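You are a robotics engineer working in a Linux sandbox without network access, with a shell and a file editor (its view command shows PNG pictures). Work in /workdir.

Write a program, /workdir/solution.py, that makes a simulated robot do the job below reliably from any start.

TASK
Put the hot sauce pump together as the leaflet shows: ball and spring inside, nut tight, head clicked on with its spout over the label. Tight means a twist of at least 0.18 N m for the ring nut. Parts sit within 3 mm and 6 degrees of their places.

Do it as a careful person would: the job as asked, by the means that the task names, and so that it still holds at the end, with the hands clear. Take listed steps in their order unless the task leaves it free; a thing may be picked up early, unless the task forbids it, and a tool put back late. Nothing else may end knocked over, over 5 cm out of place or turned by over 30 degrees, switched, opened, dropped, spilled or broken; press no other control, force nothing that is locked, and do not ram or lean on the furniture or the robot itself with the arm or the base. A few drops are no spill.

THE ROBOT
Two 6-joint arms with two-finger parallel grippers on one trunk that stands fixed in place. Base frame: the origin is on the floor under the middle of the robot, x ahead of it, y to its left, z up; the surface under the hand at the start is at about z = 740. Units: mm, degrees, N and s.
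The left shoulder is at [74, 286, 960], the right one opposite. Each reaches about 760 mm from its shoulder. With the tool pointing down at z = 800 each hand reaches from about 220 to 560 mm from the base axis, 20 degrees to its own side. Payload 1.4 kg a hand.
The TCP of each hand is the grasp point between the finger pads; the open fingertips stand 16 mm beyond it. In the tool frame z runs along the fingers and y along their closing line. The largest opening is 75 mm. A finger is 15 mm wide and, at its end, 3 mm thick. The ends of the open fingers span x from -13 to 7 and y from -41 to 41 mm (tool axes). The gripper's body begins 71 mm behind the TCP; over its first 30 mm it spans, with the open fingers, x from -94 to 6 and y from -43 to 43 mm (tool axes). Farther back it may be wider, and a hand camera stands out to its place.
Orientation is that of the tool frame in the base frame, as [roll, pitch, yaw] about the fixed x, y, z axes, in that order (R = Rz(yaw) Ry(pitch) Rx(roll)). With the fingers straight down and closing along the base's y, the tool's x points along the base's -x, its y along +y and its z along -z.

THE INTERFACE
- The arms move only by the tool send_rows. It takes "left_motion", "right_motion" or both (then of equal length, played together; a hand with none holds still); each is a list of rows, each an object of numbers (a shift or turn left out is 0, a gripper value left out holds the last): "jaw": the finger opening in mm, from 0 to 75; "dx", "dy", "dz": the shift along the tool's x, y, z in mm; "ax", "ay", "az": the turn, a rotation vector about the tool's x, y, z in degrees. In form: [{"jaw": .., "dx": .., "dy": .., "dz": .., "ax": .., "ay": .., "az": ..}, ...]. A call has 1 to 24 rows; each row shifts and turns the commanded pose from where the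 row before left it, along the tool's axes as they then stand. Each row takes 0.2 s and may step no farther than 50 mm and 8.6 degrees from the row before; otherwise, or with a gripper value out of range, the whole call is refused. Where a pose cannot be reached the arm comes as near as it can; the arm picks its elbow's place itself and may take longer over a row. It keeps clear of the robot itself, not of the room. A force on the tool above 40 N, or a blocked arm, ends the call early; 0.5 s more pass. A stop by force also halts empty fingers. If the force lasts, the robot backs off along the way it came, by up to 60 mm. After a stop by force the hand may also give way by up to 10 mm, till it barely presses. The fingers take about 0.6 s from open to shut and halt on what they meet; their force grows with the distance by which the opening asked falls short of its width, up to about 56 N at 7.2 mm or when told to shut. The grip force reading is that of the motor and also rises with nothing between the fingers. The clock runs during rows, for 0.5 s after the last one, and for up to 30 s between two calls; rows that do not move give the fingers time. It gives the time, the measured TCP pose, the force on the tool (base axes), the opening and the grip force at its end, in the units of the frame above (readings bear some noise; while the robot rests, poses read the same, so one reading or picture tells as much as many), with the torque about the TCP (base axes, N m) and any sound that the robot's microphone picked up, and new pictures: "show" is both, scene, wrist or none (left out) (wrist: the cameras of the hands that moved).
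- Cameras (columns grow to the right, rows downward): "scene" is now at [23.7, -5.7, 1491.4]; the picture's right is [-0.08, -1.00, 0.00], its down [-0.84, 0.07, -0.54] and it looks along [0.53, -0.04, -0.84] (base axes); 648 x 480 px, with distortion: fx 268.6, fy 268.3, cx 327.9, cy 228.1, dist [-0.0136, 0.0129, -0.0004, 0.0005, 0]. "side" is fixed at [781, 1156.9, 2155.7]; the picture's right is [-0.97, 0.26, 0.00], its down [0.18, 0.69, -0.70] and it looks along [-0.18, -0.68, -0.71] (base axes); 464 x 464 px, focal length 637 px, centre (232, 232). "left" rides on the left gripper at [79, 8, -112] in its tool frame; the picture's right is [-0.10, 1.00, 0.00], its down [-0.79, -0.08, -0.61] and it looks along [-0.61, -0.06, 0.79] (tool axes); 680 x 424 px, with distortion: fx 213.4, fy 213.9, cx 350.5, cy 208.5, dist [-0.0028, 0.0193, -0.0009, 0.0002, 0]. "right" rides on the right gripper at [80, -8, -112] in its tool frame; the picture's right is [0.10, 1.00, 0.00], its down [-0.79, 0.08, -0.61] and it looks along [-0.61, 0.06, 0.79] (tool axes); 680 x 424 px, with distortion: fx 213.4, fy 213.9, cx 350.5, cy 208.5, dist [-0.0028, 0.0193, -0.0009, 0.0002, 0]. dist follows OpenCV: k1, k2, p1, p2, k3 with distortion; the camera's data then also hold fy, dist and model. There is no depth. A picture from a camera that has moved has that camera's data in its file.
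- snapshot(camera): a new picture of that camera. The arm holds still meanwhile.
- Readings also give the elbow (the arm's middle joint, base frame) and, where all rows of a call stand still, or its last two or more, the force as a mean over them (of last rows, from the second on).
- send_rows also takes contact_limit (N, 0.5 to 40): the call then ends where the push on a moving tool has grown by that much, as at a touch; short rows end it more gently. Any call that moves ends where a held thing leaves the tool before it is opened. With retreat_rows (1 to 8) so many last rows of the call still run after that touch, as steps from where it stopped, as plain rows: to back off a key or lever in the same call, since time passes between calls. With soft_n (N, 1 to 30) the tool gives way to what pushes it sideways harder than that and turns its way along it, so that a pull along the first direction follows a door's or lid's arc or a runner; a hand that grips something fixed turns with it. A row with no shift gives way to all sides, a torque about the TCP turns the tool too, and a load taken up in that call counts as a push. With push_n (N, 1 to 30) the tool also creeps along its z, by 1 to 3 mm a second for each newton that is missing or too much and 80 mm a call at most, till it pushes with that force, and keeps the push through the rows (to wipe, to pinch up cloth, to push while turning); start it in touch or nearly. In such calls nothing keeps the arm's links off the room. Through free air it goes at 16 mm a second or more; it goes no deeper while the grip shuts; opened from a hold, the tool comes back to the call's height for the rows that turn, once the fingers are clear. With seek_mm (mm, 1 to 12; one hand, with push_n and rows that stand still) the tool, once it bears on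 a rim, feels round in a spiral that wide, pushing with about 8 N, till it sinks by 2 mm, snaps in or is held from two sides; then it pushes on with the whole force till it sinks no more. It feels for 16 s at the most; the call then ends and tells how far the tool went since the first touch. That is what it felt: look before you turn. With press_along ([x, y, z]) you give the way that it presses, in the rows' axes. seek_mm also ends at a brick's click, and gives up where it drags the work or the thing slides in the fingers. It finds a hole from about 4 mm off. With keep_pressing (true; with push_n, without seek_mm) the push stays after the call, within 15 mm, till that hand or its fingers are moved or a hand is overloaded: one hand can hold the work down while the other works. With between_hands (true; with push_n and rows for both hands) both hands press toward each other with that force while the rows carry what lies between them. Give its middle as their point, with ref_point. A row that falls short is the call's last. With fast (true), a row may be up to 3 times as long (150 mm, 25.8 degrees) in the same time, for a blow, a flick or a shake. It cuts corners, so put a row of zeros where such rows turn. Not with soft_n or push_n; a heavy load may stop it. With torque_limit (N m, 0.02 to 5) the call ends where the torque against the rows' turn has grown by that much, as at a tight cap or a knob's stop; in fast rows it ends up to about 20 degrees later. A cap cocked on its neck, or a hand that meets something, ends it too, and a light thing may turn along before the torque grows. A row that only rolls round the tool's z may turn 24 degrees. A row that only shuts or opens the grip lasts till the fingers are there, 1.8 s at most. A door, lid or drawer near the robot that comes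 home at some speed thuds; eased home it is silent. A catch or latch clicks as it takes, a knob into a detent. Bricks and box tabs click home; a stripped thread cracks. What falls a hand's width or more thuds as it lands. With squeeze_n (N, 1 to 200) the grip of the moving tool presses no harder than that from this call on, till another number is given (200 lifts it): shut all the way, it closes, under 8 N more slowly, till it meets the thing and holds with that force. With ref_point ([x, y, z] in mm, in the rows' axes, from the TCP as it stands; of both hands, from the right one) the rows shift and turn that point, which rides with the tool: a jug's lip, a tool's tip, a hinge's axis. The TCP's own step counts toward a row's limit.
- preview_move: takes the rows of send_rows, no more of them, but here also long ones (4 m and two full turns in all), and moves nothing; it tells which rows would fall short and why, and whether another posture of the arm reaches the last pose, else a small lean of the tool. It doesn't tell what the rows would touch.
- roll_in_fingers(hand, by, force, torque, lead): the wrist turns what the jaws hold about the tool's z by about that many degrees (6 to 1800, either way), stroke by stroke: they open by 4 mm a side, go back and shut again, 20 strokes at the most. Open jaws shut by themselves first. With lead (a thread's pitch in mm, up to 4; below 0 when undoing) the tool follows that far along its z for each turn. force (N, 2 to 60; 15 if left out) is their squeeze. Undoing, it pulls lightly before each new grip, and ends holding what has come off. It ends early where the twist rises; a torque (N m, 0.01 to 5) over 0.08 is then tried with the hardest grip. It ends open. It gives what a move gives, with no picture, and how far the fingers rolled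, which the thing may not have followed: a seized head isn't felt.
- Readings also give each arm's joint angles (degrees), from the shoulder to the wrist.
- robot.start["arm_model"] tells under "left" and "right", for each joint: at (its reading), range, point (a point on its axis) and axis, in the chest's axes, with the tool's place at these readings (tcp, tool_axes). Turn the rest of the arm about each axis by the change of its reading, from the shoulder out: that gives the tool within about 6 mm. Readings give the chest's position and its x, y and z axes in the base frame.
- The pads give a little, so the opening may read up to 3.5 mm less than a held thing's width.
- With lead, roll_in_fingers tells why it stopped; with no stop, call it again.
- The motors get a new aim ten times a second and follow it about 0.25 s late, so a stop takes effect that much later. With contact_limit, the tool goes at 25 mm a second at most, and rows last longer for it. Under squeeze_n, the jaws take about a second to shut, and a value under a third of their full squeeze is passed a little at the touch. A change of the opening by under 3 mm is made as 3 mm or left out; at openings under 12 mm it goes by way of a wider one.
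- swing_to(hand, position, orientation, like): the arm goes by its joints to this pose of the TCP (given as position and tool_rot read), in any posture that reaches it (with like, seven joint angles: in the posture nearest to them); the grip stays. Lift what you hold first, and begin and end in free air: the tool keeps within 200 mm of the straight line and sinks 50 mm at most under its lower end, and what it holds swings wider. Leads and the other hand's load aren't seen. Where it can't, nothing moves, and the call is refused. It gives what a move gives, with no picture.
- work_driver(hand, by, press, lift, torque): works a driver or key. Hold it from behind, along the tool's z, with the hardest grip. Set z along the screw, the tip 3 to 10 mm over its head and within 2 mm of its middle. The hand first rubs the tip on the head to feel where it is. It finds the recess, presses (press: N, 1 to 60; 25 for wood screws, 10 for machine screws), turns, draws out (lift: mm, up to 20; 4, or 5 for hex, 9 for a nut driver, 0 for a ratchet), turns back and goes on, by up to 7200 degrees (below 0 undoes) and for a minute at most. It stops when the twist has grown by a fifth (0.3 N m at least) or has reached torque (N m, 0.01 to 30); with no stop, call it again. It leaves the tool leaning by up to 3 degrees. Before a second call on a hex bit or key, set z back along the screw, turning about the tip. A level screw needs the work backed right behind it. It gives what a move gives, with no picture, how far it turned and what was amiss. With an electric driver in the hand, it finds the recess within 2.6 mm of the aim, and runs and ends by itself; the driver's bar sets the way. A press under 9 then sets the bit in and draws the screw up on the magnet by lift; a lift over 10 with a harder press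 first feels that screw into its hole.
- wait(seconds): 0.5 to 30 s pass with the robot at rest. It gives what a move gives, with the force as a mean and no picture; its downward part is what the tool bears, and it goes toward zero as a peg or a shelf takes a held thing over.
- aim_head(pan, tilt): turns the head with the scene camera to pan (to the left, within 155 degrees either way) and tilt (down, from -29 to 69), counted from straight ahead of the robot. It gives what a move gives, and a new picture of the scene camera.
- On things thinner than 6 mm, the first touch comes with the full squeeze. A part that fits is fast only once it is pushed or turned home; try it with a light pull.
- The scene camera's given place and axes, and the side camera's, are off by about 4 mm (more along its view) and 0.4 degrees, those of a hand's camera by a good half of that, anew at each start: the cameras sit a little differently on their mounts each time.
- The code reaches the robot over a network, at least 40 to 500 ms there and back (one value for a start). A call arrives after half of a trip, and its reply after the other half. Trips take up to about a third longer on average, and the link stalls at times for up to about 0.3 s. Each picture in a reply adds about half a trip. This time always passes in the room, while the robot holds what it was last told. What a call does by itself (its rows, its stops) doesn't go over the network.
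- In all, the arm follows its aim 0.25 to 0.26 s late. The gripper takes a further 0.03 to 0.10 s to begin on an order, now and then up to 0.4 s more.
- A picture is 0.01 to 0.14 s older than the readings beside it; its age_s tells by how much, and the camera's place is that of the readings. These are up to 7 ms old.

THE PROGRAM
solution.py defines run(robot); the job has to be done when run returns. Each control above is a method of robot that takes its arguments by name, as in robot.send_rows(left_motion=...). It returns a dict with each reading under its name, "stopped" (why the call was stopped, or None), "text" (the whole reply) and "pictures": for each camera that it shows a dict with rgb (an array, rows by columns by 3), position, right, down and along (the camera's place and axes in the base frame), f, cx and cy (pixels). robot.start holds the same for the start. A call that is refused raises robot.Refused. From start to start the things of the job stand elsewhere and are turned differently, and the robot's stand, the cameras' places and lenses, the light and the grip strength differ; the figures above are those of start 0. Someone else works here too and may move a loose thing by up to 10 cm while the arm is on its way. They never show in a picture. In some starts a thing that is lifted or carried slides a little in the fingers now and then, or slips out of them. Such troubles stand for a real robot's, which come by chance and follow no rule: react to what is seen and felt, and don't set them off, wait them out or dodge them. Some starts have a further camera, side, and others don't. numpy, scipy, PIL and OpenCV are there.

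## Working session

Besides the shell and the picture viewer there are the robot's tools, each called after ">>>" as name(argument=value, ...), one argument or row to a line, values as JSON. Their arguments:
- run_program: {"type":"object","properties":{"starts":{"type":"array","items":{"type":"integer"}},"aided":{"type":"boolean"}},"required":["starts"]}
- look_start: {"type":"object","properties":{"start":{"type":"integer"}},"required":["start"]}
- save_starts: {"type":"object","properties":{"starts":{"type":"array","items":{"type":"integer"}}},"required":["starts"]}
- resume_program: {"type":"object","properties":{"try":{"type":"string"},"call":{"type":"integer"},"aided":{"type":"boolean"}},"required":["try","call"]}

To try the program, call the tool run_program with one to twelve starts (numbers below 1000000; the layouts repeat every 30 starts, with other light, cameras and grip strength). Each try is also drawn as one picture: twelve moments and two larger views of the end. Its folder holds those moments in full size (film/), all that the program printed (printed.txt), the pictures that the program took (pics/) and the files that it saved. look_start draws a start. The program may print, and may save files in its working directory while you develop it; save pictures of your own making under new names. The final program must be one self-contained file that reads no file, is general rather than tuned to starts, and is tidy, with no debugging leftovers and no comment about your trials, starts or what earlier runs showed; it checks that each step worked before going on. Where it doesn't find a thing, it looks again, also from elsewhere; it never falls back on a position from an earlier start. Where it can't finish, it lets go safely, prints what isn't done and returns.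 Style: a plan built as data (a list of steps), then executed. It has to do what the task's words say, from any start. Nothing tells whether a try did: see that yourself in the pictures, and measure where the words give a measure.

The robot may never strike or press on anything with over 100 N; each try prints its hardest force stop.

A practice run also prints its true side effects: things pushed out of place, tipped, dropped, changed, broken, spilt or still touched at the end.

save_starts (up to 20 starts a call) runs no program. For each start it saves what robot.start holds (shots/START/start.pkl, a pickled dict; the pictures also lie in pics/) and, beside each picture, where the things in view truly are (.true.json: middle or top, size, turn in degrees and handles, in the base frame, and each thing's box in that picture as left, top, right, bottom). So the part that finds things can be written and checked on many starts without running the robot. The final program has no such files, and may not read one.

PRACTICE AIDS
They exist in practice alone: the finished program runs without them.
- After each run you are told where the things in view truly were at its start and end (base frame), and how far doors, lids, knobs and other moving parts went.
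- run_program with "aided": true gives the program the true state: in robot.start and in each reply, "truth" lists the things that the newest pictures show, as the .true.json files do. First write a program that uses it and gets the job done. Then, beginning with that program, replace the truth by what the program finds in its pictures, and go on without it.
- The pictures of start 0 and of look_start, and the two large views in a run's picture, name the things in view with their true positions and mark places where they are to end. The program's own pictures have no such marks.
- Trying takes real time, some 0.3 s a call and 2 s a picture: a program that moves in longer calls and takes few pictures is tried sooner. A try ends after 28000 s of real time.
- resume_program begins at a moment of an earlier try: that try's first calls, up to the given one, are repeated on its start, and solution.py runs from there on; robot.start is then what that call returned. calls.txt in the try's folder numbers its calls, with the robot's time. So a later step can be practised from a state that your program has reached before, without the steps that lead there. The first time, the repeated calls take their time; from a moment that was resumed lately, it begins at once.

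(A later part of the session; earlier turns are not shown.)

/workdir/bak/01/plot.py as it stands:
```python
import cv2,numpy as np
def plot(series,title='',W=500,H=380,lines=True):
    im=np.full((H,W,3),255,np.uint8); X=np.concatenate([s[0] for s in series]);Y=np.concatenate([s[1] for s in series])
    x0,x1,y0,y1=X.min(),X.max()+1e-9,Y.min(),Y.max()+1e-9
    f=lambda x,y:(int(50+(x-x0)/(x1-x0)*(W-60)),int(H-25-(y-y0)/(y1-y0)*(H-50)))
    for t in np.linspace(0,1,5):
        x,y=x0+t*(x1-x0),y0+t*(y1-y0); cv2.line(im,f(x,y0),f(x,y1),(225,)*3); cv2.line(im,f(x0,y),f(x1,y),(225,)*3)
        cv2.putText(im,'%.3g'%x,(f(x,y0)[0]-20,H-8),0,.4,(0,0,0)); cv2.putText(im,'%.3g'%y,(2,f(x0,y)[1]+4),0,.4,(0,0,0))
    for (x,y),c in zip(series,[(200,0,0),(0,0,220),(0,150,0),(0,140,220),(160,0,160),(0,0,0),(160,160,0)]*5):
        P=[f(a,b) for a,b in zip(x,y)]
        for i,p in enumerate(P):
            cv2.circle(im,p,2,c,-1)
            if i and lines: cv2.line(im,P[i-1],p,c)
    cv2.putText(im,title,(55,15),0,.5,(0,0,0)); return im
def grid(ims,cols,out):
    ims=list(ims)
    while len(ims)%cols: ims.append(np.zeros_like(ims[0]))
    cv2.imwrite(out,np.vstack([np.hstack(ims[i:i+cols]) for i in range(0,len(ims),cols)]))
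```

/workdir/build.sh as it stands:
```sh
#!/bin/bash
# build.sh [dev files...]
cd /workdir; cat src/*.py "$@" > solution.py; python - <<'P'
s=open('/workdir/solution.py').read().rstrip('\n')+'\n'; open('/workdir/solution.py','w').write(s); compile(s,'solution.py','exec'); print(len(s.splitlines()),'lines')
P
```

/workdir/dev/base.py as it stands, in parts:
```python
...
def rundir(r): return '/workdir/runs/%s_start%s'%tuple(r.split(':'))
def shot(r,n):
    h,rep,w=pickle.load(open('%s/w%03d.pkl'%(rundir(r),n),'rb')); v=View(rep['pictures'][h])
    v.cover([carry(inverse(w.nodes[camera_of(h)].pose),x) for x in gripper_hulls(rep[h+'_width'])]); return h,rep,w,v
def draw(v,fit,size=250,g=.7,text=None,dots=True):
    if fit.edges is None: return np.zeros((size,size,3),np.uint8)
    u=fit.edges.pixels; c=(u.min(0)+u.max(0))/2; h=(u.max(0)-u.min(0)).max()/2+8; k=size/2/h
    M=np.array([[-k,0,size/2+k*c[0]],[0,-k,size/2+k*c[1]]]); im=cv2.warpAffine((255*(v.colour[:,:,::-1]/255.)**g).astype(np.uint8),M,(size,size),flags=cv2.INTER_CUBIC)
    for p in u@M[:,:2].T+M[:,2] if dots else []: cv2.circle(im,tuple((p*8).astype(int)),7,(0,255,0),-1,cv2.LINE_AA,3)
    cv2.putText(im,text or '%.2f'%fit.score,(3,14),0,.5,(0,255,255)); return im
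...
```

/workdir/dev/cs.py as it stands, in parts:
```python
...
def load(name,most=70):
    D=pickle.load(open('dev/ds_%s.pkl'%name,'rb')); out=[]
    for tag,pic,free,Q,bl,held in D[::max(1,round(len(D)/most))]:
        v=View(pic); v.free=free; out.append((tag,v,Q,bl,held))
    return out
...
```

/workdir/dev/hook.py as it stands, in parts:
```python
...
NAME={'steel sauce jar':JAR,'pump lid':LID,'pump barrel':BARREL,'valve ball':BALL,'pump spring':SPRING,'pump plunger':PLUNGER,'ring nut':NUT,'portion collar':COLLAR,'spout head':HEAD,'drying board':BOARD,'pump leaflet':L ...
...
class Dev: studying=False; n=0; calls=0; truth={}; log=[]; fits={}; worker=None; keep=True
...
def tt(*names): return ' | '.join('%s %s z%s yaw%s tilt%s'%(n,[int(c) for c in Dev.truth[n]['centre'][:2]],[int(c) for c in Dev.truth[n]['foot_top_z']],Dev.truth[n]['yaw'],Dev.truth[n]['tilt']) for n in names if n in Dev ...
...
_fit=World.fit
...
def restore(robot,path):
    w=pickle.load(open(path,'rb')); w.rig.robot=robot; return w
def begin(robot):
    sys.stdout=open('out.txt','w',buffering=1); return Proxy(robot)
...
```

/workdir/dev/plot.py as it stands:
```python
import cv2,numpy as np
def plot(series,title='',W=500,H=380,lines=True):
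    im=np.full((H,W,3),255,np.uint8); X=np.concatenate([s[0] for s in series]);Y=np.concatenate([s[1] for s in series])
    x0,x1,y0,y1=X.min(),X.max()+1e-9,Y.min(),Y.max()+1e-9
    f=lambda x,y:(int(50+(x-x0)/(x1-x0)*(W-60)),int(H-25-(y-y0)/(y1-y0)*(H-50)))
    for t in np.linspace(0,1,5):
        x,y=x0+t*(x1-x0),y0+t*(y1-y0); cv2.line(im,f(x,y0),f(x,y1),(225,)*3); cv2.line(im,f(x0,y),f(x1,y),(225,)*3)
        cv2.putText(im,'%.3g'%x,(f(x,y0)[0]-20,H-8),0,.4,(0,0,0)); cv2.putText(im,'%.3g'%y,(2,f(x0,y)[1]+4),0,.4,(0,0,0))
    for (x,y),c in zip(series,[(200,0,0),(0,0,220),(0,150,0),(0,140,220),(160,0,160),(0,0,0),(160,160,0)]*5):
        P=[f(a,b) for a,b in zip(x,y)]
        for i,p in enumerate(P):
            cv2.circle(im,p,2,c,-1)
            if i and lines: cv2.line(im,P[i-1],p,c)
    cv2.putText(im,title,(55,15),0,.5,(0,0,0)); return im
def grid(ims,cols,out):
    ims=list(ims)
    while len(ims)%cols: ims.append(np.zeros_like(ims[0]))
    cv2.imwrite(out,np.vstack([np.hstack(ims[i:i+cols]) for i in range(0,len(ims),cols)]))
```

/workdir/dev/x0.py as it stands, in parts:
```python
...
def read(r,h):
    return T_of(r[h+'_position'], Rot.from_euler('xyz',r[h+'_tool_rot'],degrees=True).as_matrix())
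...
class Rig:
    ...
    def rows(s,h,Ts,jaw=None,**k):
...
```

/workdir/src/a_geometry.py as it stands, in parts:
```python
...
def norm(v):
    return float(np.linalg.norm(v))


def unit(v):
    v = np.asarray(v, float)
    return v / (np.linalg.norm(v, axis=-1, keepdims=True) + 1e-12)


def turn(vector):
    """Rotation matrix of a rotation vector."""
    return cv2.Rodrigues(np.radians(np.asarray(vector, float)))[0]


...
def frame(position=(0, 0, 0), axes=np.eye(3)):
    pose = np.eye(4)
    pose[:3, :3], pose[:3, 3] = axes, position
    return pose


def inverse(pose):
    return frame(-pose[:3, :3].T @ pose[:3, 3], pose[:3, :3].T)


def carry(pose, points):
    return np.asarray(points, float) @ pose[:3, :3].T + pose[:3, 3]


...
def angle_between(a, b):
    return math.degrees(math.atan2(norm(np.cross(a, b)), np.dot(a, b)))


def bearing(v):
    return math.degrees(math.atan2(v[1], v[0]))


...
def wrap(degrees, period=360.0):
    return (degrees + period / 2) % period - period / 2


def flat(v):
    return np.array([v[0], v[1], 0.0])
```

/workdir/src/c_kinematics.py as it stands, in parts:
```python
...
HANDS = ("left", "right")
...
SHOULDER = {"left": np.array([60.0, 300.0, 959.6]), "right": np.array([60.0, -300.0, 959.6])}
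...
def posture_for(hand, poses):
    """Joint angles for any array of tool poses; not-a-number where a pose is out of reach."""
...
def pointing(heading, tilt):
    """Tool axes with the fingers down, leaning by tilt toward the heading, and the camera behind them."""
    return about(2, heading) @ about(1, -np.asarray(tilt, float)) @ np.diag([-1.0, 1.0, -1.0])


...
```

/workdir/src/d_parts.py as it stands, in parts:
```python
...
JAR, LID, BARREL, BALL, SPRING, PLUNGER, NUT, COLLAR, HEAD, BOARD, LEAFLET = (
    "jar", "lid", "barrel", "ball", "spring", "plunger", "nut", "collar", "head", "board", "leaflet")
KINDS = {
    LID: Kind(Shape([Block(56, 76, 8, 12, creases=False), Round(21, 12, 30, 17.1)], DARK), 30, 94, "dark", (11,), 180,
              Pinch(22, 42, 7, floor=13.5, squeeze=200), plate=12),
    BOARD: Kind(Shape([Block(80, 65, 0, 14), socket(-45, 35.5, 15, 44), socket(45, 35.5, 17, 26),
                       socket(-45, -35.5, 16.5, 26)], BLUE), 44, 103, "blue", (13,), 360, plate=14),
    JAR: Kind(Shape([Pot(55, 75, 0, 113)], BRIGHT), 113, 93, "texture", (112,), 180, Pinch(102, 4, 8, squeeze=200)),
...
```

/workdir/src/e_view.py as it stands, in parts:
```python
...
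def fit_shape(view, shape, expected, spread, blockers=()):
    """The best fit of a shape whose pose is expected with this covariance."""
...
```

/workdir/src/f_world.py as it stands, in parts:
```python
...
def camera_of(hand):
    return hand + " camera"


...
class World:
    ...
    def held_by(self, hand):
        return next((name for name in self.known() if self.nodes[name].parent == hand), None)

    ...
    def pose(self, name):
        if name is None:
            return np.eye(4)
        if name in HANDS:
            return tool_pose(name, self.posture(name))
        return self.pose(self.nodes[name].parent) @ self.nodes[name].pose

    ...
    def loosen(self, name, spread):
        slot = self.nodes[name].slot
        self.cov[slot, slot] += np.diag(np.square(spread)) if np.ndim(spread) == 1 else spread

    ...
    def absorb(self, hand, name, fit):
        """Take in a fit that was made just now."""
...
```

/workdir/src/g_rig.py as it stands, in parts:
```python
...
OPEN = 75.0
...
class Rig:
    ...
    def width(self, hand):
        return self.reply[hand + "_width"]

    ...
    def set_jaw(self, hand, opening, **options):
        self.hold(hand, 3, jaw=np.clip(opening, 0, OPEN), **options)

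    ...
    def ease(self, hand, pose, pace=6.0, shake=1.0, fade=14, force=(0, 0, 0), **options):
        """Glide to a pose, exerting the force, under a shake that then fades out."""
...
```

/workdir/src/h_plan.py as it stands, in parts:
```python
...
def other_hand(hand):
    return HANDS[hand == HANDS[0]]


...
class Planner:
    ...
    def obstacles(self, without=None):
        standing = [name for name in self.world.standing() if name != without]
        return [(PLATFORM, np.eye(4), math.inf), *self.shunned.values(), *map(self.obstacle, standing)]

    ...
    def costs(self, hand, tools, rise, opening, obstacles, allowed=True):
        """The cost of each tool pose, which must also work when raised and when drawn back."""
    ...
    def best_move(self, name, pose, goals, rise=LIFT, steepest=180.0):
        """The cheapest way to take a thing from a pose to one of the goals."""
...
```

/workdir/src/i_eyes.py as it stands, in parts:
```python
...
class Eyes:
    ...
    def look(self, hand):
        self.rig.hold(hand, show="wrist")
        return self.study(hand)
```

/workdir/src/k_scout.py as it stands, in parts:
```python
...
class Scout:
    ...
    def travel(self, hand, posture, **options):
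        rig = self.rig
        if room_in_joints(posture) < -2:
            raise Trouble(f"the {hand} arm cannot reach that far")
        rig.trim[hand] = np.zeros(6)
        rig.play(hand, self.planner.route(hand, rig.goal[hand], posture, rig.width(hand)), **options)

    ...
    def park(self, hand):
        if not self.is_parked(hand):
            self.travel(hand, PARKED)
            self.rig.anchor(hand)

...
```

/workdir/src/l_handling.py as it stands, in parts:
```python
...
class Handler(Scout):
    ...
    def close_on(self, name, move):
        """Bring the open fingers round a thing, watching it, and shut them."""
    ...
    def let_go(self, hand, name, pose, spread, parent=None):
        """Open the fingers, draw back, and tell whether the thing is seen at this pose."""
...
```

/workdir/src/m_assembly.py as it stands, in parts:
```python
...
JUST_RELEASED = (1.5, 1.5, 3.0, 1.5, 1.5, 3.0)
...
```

View /workdir/v/a.png

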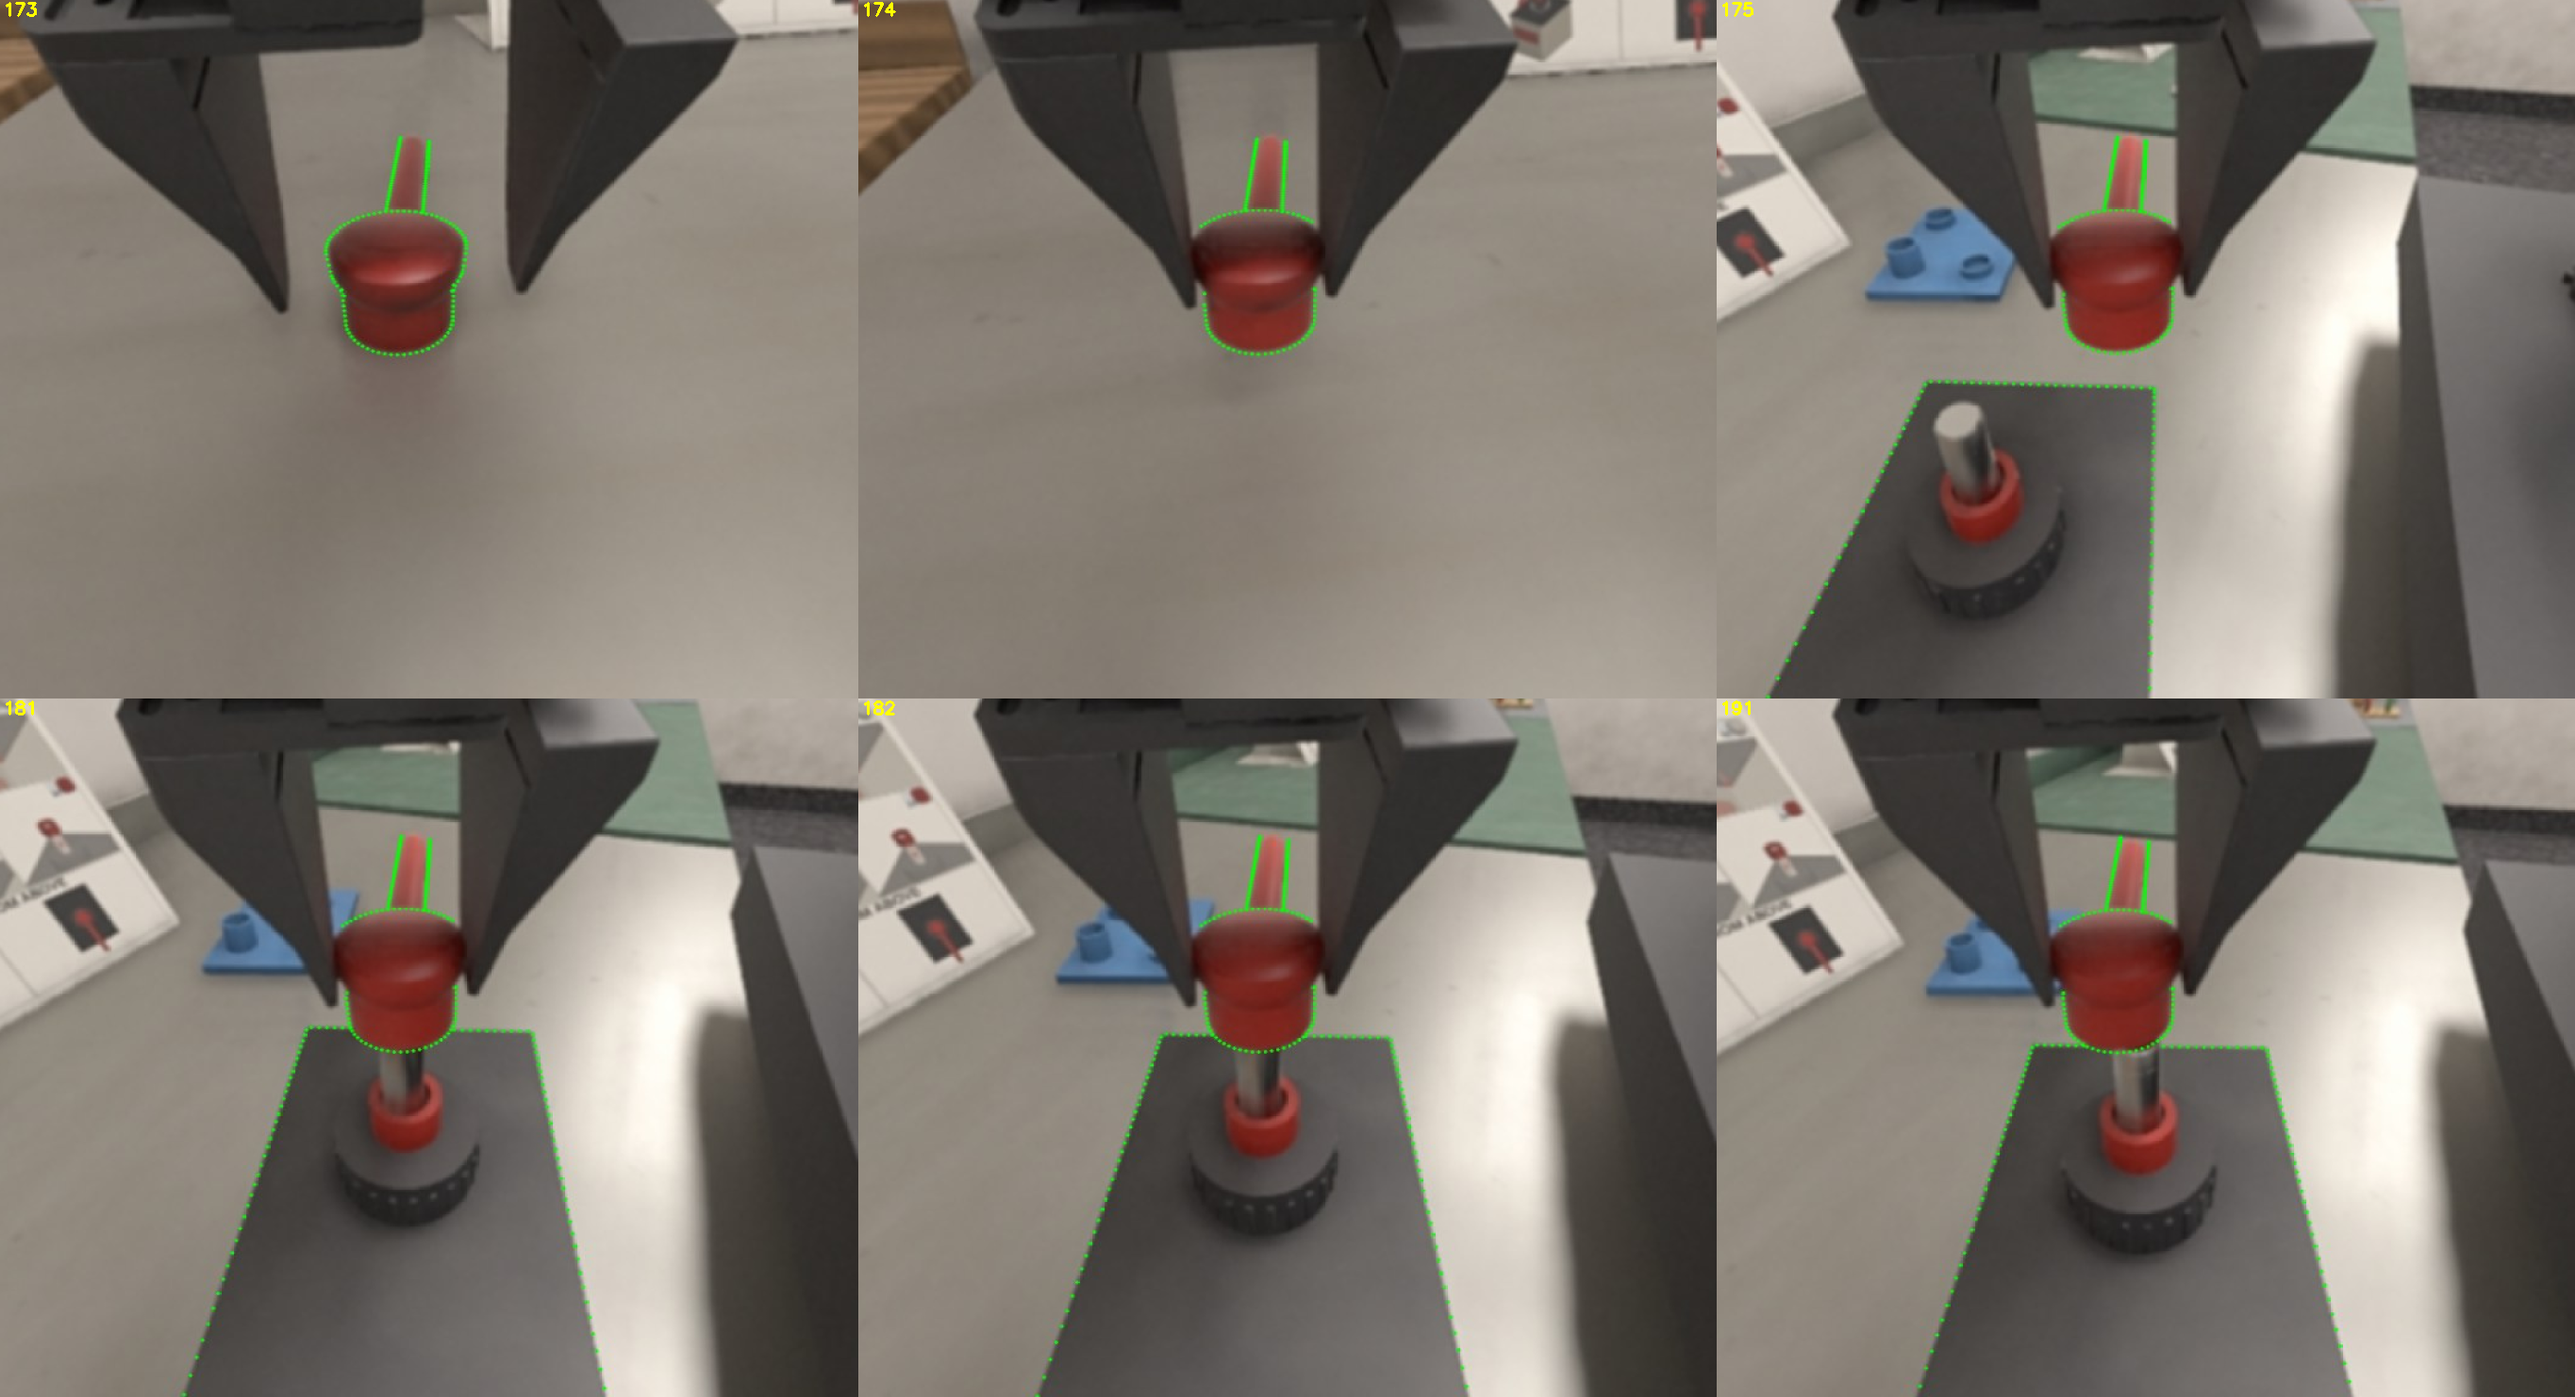

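```bash
cd /workdir && cat > dev/hd.py <<'E'
# hd.py part run:start... : depth along the ray of the held part: filter, free fit, both against the truth (via the lid)
exec(open('/workdir/dev/base.py').read())
part=sys.argv[1]
for run in sys.argv[2:]:
    N=len(glob.glob(rundir(run)+'/w*.pkl')); rows=[]; first=None
    for n in range(60,N):
        h,rep,w=pickle.load(open('%s/w%03d.pkl'%(rundir(run),n),'rb'))
        if w.held_by(h)!=part or w.nodes[JAR].parent!=LID: continue
        tr={NAME.get(t['name']):t for t in rep.get('truth',[])}
        if part not in tr or LID not in tr or norm(flat(w.pose(part)[:3,3]-w.pose(LID)[:3,3]))>20: continue
        if first is None: first=n
        if n>first+5: break
        h,rep,w,v=shot(run,n); f=_fit(w,v,h,LID)
        if f.score<.6: continue
        w.absorb(h,LID,f); cam=w.pose(camera_of(h)); k=KINDS[part]; loc=k.height/2*Z+(-42.5*Y if part==HEAD else 0)
        t=w.pose(LID)[:3,3]+np.r_[np.array(tr[part]['centre'][:2])-tr[LID]['centre'][:2],np.mean(tr[part]['foot_top_z'])-845]
        e=inverse(cam)@w.pose(part); ray=unit(cam[:3,:3]@carry(e,k.height/2*Z))
        g=fit_shape(v,k.shape,e,np.diag([4,4,4,2,2,2.])**2)
        g=fit_shape(v,k.shape,g.pose,np.diag([6,6,6,3,3,3.])**2)
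        rows.append([ray@(carry(w.pose(part),loc)-t),ray@(carry(cam@g.pose,loc)-t),g.score,angle_between((cam@g.pose)[:3,2],Z),tr[part]['tilt'],-np.degrees(np.arcsin(ray[2])),wrap(bearing(-w.pose(part)[:3,1])-bearing(ray)),rep[h+'_width'],np.sqrt(np.diag(w.cov)[w.nodes[part].slot][:3].sum())])
    if rows: print(run,h[0],len(rows),'filter %.1f free %.1f score %.2f tilt %.1f true %.1f elev %.0f spout %.0f width %.1f sd %.1f'%tuple(np.mean(rows,0)),'f',v.focal,'knee %.1f'%v.knee)
E
python dev/hd.py head 027:41 027:46 027:62 027:67 026:31 026:33 026:40 026:42
```

```text
027:41 l 6 filter -5.1 free -4.8 score 0.82 tilt 0.7 true 1.0 elev 36 spout -6 width 36.4 sd 0.9 f [213.4 213.9] knee 2.2
027:46 l 6 filter -4.1 free -18.8 score 0.49 tilt 15.5 true 1.7 elev 57 spout -53 width 36.2 sd 0.9 f [213.4 213.9] knee 2.4
027:62 l 5 filter -0.7 free -0.5 score 0.76 tilt 1.1 true 1.0 elev 47 spout -42 width 37.0 sd 0.9 f [213.4 213.9] knee 3.0
027:67 l 6 filter 1.0 free 0.8 score 0.73 tilt 1.6 true 2.0 elev 46 spout -154 width 36.8 sd 0.9 f [213.4 213.9] knee 3.1
026:31 l 5 filter 0.3 free -0.9 score 0.72 tilt 1.8 true 2.0 elev 59 spout 150 width 36.4 sd 0.9 f [213.4 213.9] knee 2.2
026:33 l 6 filter 3.7 free 8.4 score 0.83 tilt 2.2 true 2.2 elev 38 spout -155 width 36.9 sd 0.9 f [213.4 213.9] knee 2.3
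026:40 r 5 filter 1.1 free 2.6 score 0.75 tilt 3.7 true 1.4 elev 68 spout 158 width 36.4 sd 0.9 f [213.4 213.9] knee 3.3
026:42 l 6 filter 5.2 free 5.3 score 0.81 tilt 1.1 true 2.2 elev 39 spout -156 width 37.0 sd 0.9 f [213.4 213.9] knee 2.2
```

```bash
cd /workdir && cat dev/ds.py dev/cs.py; grep -n "pic.*head 0" runs/026_start42/out.txt | tail -22 | head -8; grep -n "pic.*head 0" runs/026_start33/out.txt | tail -45 | head -12
```

```text
# builds dev/ds_<name>.pkl : (tag, picture, free mask, true pose in the camera, blockers, held, up)
exec(open('/workdir/dev/base.py').read())
out={}
for run in sys.argv[1:]:
    N=len(glob.glob(rundir(run)+'/w*.pkl')); last={}
    for n in range(13,N+1):
        h,rep,w=pickle.load(open('%s/w%03d.pkl'%(rundir(run),n),'rb')); tr={NAME.get(t['name']):t for t in rep.get('truth',[])}; v=None
        cam=inverse(w.pose(camera_of(h))) ; ref={}
        for name in (BARREL,PLUNGER,SPRING,COLLAR,NUT,HEAD,BALL):
            if name not in tr or name not in w.known() or (tr[name]['tilt']>1 and name!=BALL): continue
            t=tr[name]; k=KINDS[name]; P=cam@w.pose(name); d=norm(carry(P,k.height/2*Z))
            if d>260 or (name in INSIDE and w.nodes[name].parent in KINDS): continue
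            if v is None: v=shot(run,n)[3]
            T=frame([*t['centre'][:2],np.mean(t['foot_top_z'])-k.height/2],turn(t['yaw']*Z))@frame((0,42.5*(name==HEAD),0))
            held=w.nodes[name].parent==h; Q=None
            for r in (LID,BOARD):
                if r in tr and r in w.standing() and not tr[r]['tilt'] and norm((cam@w.pose(r))[:3,3])<300 and norm(tpose(tr[r])[:2,3]-T[:2,3])<170 and Q is None:
                    if r not in ref:
                        ex,rates=w.seen_from(r,camera_of(h)); sp=rates@w.cov@rates.T+np.diag([2,2,2,.2,.2,.2])**2
                        ref[r]=fit_shape(v,KINDS[r].shape,ex,sp,w.blockers(camera_of(h),r))
                    f=ref[r]
                    if f.score>.55 and f.edges.share>.5:
                        L=tpose(tr[r])
                        if abs(wrap(gap(L,w.pose(r))[5]))>90: L=L@frame(axes=turn(180*Z))
                        Q=f.pose@inverse(L)@T; kind=r
            if Q is None and w.nodes[name].parent is None and t['foot_top_z'][0]<760: Q=P; kind='table'
            if Q is None or norm((Q-P)[:3,3])>12: continue
            e=edges_in(v,k.shape,Q,w.blockers(camera_of(h),name),6.)
            if e.share<.3: continue
            key=(name,held,kind)
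            if key in last and norm((last[key]-Q)[:3,3])<6 and n%3: continue
            last[key]=Q
            out.setdefault(name,[]).append(('%s:%d %s%s'%(run,n,kind,' held'*held),rep['pictures'][h],v.free,Q,w.blockers(camera_of(h),name),held))
for name,v in out.items():
    pickle.dump(v,open('dev/ds_%s.pkl'%name,'wb')); import collections; print(name,collections.Counter(x[0].split(' ',1)[1] for x in v))
# calibrate a shape
exec(open('/workdir/dev/base.py').read())
def load(name,most=70):
    D=pickle.load(open('dev/ds_%s.pkl'%name,'rb')); out=[]
    for tag,pic,free,Q,bl,held in D[::max(1,round(len(D)/most))]:
        v=View(pic); v.free=free; out.append((tag,v,Q,bl,held))
    return out
def spread(Q,lat,ray,tilt,table=False):
    r=unit(Q[:3,3]); S=np.diag(np.array([lat,lat,lat,tilt,tilt,tilt],float))**2; S[:3,:3]+=np.outer(r,r)*(ray**2-lat**2)
    if table: up=Q[:3,2]; S[:3,:3]=np.eye(3)*9-np.outer(up,up)*(9-.04)
    return S
def pinned(D,shape):
    global OUTLINE_BIAS
    return [fit_from(v,shape,Q,Q,spread(Q,1.,.2,.25,'table' in tag),bl,[1.4,1,1]) for tag,v,Q,bl,held in D]
def report(D,shape,h):
    R={}
    for tag,v,Q,bl,held in D:
        if 'table' in tag: Q=fit_from(v,shape,Q,Q,spread(Q,1.,.2,.25,True),bl,[1.4,1,1]).pose
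        f=fit_from(v,shape,Q,Q,spread(Q,2,6,4),bl,[1.4,1,1,1]); up=Q[:3,2]; r=unit(carry(Q,h/2*Z)); fw=unit(r-up*(r@up)); e=carry(f.pose,h/2*Z)-carry(Q,h/2*Z)
        R.setdefault(tag.split(' ',1)[1],[]).append((f.score,e@r,e@np.cross(np.cross(up,fw),r),e@np.cross(up,fw),math.degrees(f.pose[:3,2]@fw)))
    for k,x in R.items(): x=np.array(x); print('  %-11s n%2d score %.2f  ray %+.1f±%.1f  vert %+.1f±%.1f side %+.1f±%.1f lean %+.1f±%.1f'%(k,len(x),x[:,0].mean(),*[q for i in (1,2,3,4) for q in (np.median(x[:,i]),x[:,i].std())]))
def tune(D,make,p,steps=(.4,.2),fixed=()):
    p=dict(p); sc=lambda p:np.mean([f.score for f in pinned(D,make(**p))])
    for s in steps:
        for k in p:
            if k in fixed: continue
            xs=p[k]+s*np.array([-2,-1,0,1,2]); ys=[sc(p|{k:x}) for x in xs]; a,b,_=np.polyfit(xs-p[k],ys,2)
            p[k]=round(float(p[k]+np.clip(-b/2/a,-2*s,2*s) if a<0 else xs[np.argmax(ys)]),2)
        print(p,'%.3f'%sc(p),flush=True)
    return p
363:    pic 171 l head 0.78 collar 0.91
364:    pic 172 l head 0.78 collar 0.89
365:    pic 173 l head 0.69 collar 0.88
367:    pic 174 l head 0.71 collar 0.90
370:    pic 175 l head 0.77 collar 0.84
402:    pic 189 l head 0.85
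403:    pic 190 l head 0.82
404:    pic 191 l head 0.76
317:    pic 142 l lid 0.62 head 0.82
318:    pic 143 l lid 0.81 head 0.85
320:    pic 144 l lid 0.80 head 0.80
322:    pic 145 l lid 0.78 head 0.83
324:    pic 146 l lid 0.82 head 0.86
326:    pic 147 l lid 0.80 head 0.87
328:    pic 148 l lid 0.82 head 0.85
330:    pic 149 l lid 0.64 head 0.82
331:    pic 150 l lid 0.81 head 0.87
333:    pic 151 l lid 0.80 head 0.83
335:    pic 152 l lid 0.80 head 0.85
337:    pic 153 l lid 0.80 head 0.83
```

```bash
cd /workdir && cat > /tmp/q.py <<'E'
exec(open('/workdir/dev/base.py').read())
ims=[]
for run,n in (('026:42',189),('026:42',191),('026:33',143),('027:41',171),('027:41',173),('027:41',176),('026:42',171),('026:42',175)):
    h,rep,w,v=shot(run,n); f=_fit(w,v,h,HEAD); ims.append(draw(v,f,480,text='%s %d %.2f'%(run,n,f.score)))
cv2.imwrite('v/a.png',np.vstack([np.hstack(ims[:4]),np.hstack(ims[4:])]))
E
python /tmp/q.py
```

```text
(no output)
```

View /workdir/v/a.png

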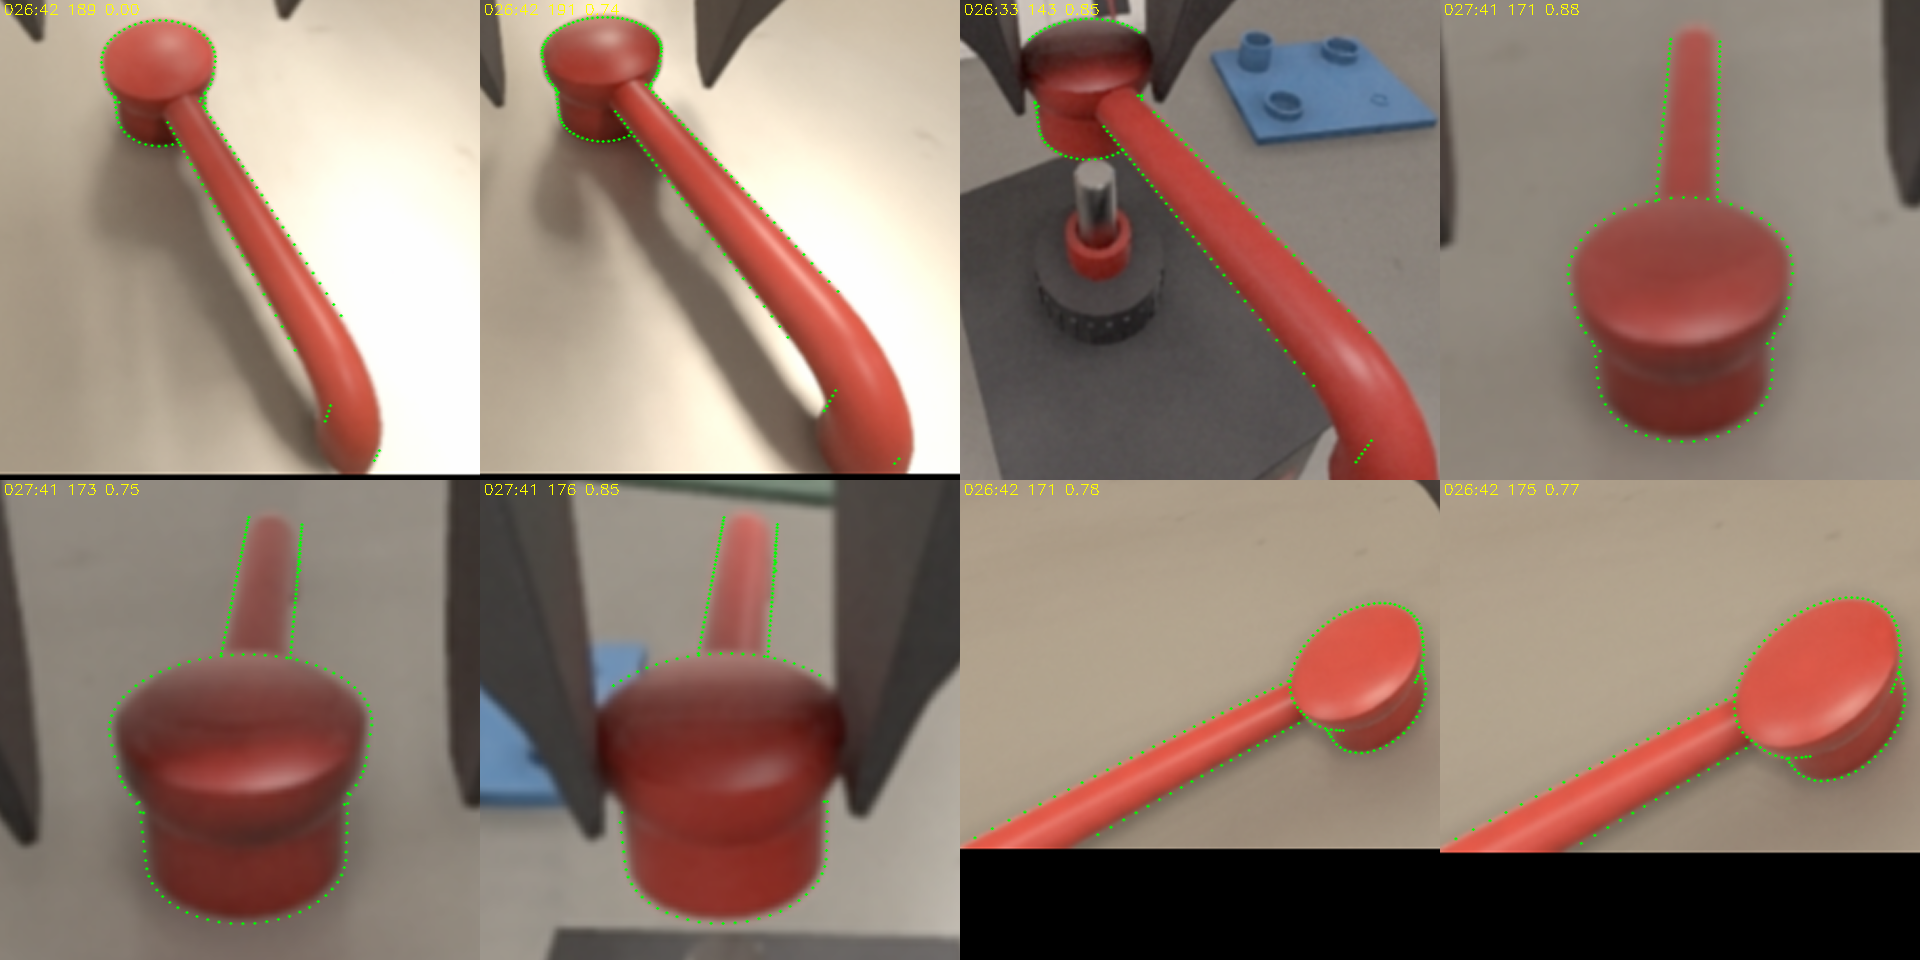

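```bash
cd /workdir && tail -5 runs/026_start42/calls.txt; grep CKPT runs/026_start42/out.txt | tail -3; cat > dev/d2.py <<'E'
def run(robot):
    robot=begin(robot)
    try:
        w=restore(robot,'/workdir/runs/026_start42/ck_11.pkl'); world=w.world; rng=np.random.default_rng(1)
        w.eyes.ignored|={BOARD}
        for series in range(3):
            print('SERIES',series,Dev.n+1)
            world.loosen(HEAD,JUST_RELEASED)
            for hand in HANDS:
                p=world.pose(HEAD)[:3,3]+22*Z; h0=bearing(p-SHOULDER[hand])
                for dh in (-70,-35,0,35,70):
                    for tilt,back in ((22,18),(0,18),(-15,35),(35,30)):
                        tool=frame(p,pointing(h0+dh,tilt))@frame(-(back+22)*Z)
                        if np.isfinite(w.planner.costs(hand,tool[None],0,OPEN,w.planner.obstacles())[0]):
                            w.park(other_hand(hand)); w.rig.set_jaw(hand,OPEN) if w.rig.width(hand)<70 else 0
                            w.travel(hand,posture_for(hand,tool)); w.eyes.look(hand)
            print('END',Dev.n,tt(HEAD,LID))
            if series==2: break
            for k in range(2):
                goal=world.pose(HEAD)@frame(axes=turn(60*Z)); move=w.planner.best_move(HEAD,world.pose(HEAD),[goal],0,20)
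                w.close_on(HEAD,move); w.rig.ease(move.hand,goal@inverse(world.pose(HEAD))@world.pose(move.hand),pace=12)
                w.let_go(move.hand,HEAD,goal,(1,1,1,2,2,6),LID)
    except Exception: traceback.print_exc(file=sys.stdout)
E
./build.sh dev/hook.py dev/d2.py
```

```text
398 1372.7 s send_rows
399 1373.5 s swing_to
400 1376.1 s send_rows
401 1380.7 s send_rows
402 1381.5 s swing_to
CKPT 10 call 395
CKPT 11 call 400
CKPT 12 call 402
2507 lines
```

>>> resume_program(
  try="026_start42",
  call=400,
  aided=true,
)

```text
start 42: the program ran to its end; ended at 1707 s after 168 calls; force stops 0; side effects: none; picture: runs/028_start42/film.png
truly, at the start (base frame, mm): steel sauce jar middle [470.0, -50.0, 796.0], turned -98.0 degrees; pump lid middle [448.0, 127.0, 755.0], turned 85.0 degrees; pump barrel middle [409.0, -346.0, 792.0], turned 102.0 degrees; valve ball middle [545.0, -386.0, 747.0], turned -42.0 degrees; pump spring middle [292.0, -155.0, 751.0], turned 73.0 degrees; pump plunger middle [598.0, -43.0, 780.0], turned 107.0 degrees; portion collar middle [566.0, 185.0, 747.0], turned 133.0 degrees; ring nut middle [632.0, -127.0, 750.0], turned 30.0 degrees; spout head middle [518.0, 294.0, 754.0], turned -167.0 degrees; drying board middle [378.0, -246.0, 762.0], turned -95.0 degrees
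truly, at the end (base frame, mm): steel sauce jar middle [313.0, -61.0, 796.0], turned -98.0 degrees; pump lid middle [314.0, -61.0, 860.0], turned 82.0 degrees; pump plunger middle [314.0, -60.0, 885.0], turned -22.0 degrees; portion collar middle [314.0, -60.0, 889.0], turned 101.0 degrees; ring nut middle [314.0, -61.0, 871.0], turned 48.0 degrees; spout head middle [342.0, -28.0, 927.0], turned 139.0 degrees; drying board middle [378.0, -246.0, 762.0], turned -95.0 degrees
```

```bash
cd /workdir && grep -v "^ *shifted" runs/028_start42/out.txt | awk '/pic/{printf "%s:%s/%s ", $2,$5,$7; next}{print}' | cut -c1-900
```

```text
SERIES 0 1
1:0.72/0.81 2:0.66/0.84 3:0.88/0.84 4:0.84/0.00 5:0.82/0.83 6:0.84/0.78 7:0.93/0.83 8:0.83/0.73 9:0.82/0.84 10:0.84/0.74 11:0.95/0.85 12:0.77/0.84 13:0.89/0.84 14:0.96/0.72 15:0.55/0.82 16:0.54/0.73 END 16 head [270, -52] z[912, 943] yaw-101.0 tilt1 | lid [312, -60] z[845, 875] yaw81.0 tilt0
17:0.86/0.84 18:0.90/0.85 19:0.91/0.84 1458s]:[-0.6/-1.01]   [46 1461s] grip 37.0 57.1
20:0.86/0.82 21:0.79/0.77 22:0.83/0.79 23:0.84/0.77 1491s]:[-0.99/-0.86]   [59 1494s] grip 36.8 57.0
24:0.84/0.83 SERIES 1 25
25:0.76/0.83 26:0.64/0.76 27:0.78/0.80 28:0.80/0.69 29:0.88/0.83 30:0.86/0.72 31:0.86/0.77 32:0.85/0.65 33:0.86/0.78 34:0.96/0.71 35:0.80/0.75 36:0.77/0.00 37:0.74/0.80 38:0.79/0.74 39:0.52/0.86 40:0.53/0.77 END 40 head [328, -100] z[912, 941] yaw19.0 tilt0 | lid [314, -60] z[845, 875] yaw82.0 tilt0
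41:0.69/0.76 42:0.70/0.73 43:0.76/0.74 1590s]:[-1.49/-2.1 44:0.77/0.72 1594s]:[-0.85/-1.1   [112 1597s] grip 37.0 57.3
45:0.84/0.77 46:0.83/0.77 47:0.85/0.78 48:0.84/0.78 1627s]:[-0.1/1.07]   [125 1629s] grip 37.0 57.2
49:0.83/0.79 SERIES 2 50
50:0.68/0.79 51:0.63/0.84 52:0.74/0.81 53:0.83/0.00 54:0.89/0.81 55:0.87/0.74 56:0.94/0.78 57:0.85/0.73 58:0.85/0.73 59:0.95/0.68 60:0.85/0.78 61:0.78/0.00 62:0.77/0.81 63:0.98/0.73 64:0.55/0.78 65:0.54/0.68 END 65 head [342, -28] z[912, 941] yaw139.0 tilt0 | lid [314, -61] z[845, 875] yaw82.0 tilt0
```

```bash
cd /workdir && cat > /tmp/q.py <<'E'
exec(open('/workdir/dev/base.py').read())
ims=[]
for n in (1,3,9,13,25,33,37,50,54,58,62,56):
    h,rep,w,v=shot('028:42',n); w.loosen(HEAD,JUST_RELEASED); f=_fit(w,v,h,HEAD); ims.append(draw(v,f,480,text='%d %.2f'%(n,f.score)))
cv2.imwrite('v/a.png',np.vstack([np.hstack(ims[i:i+4]) for i in (0,4,8)]))
E
python /tmp/q.py
```

```text
(no output)
```

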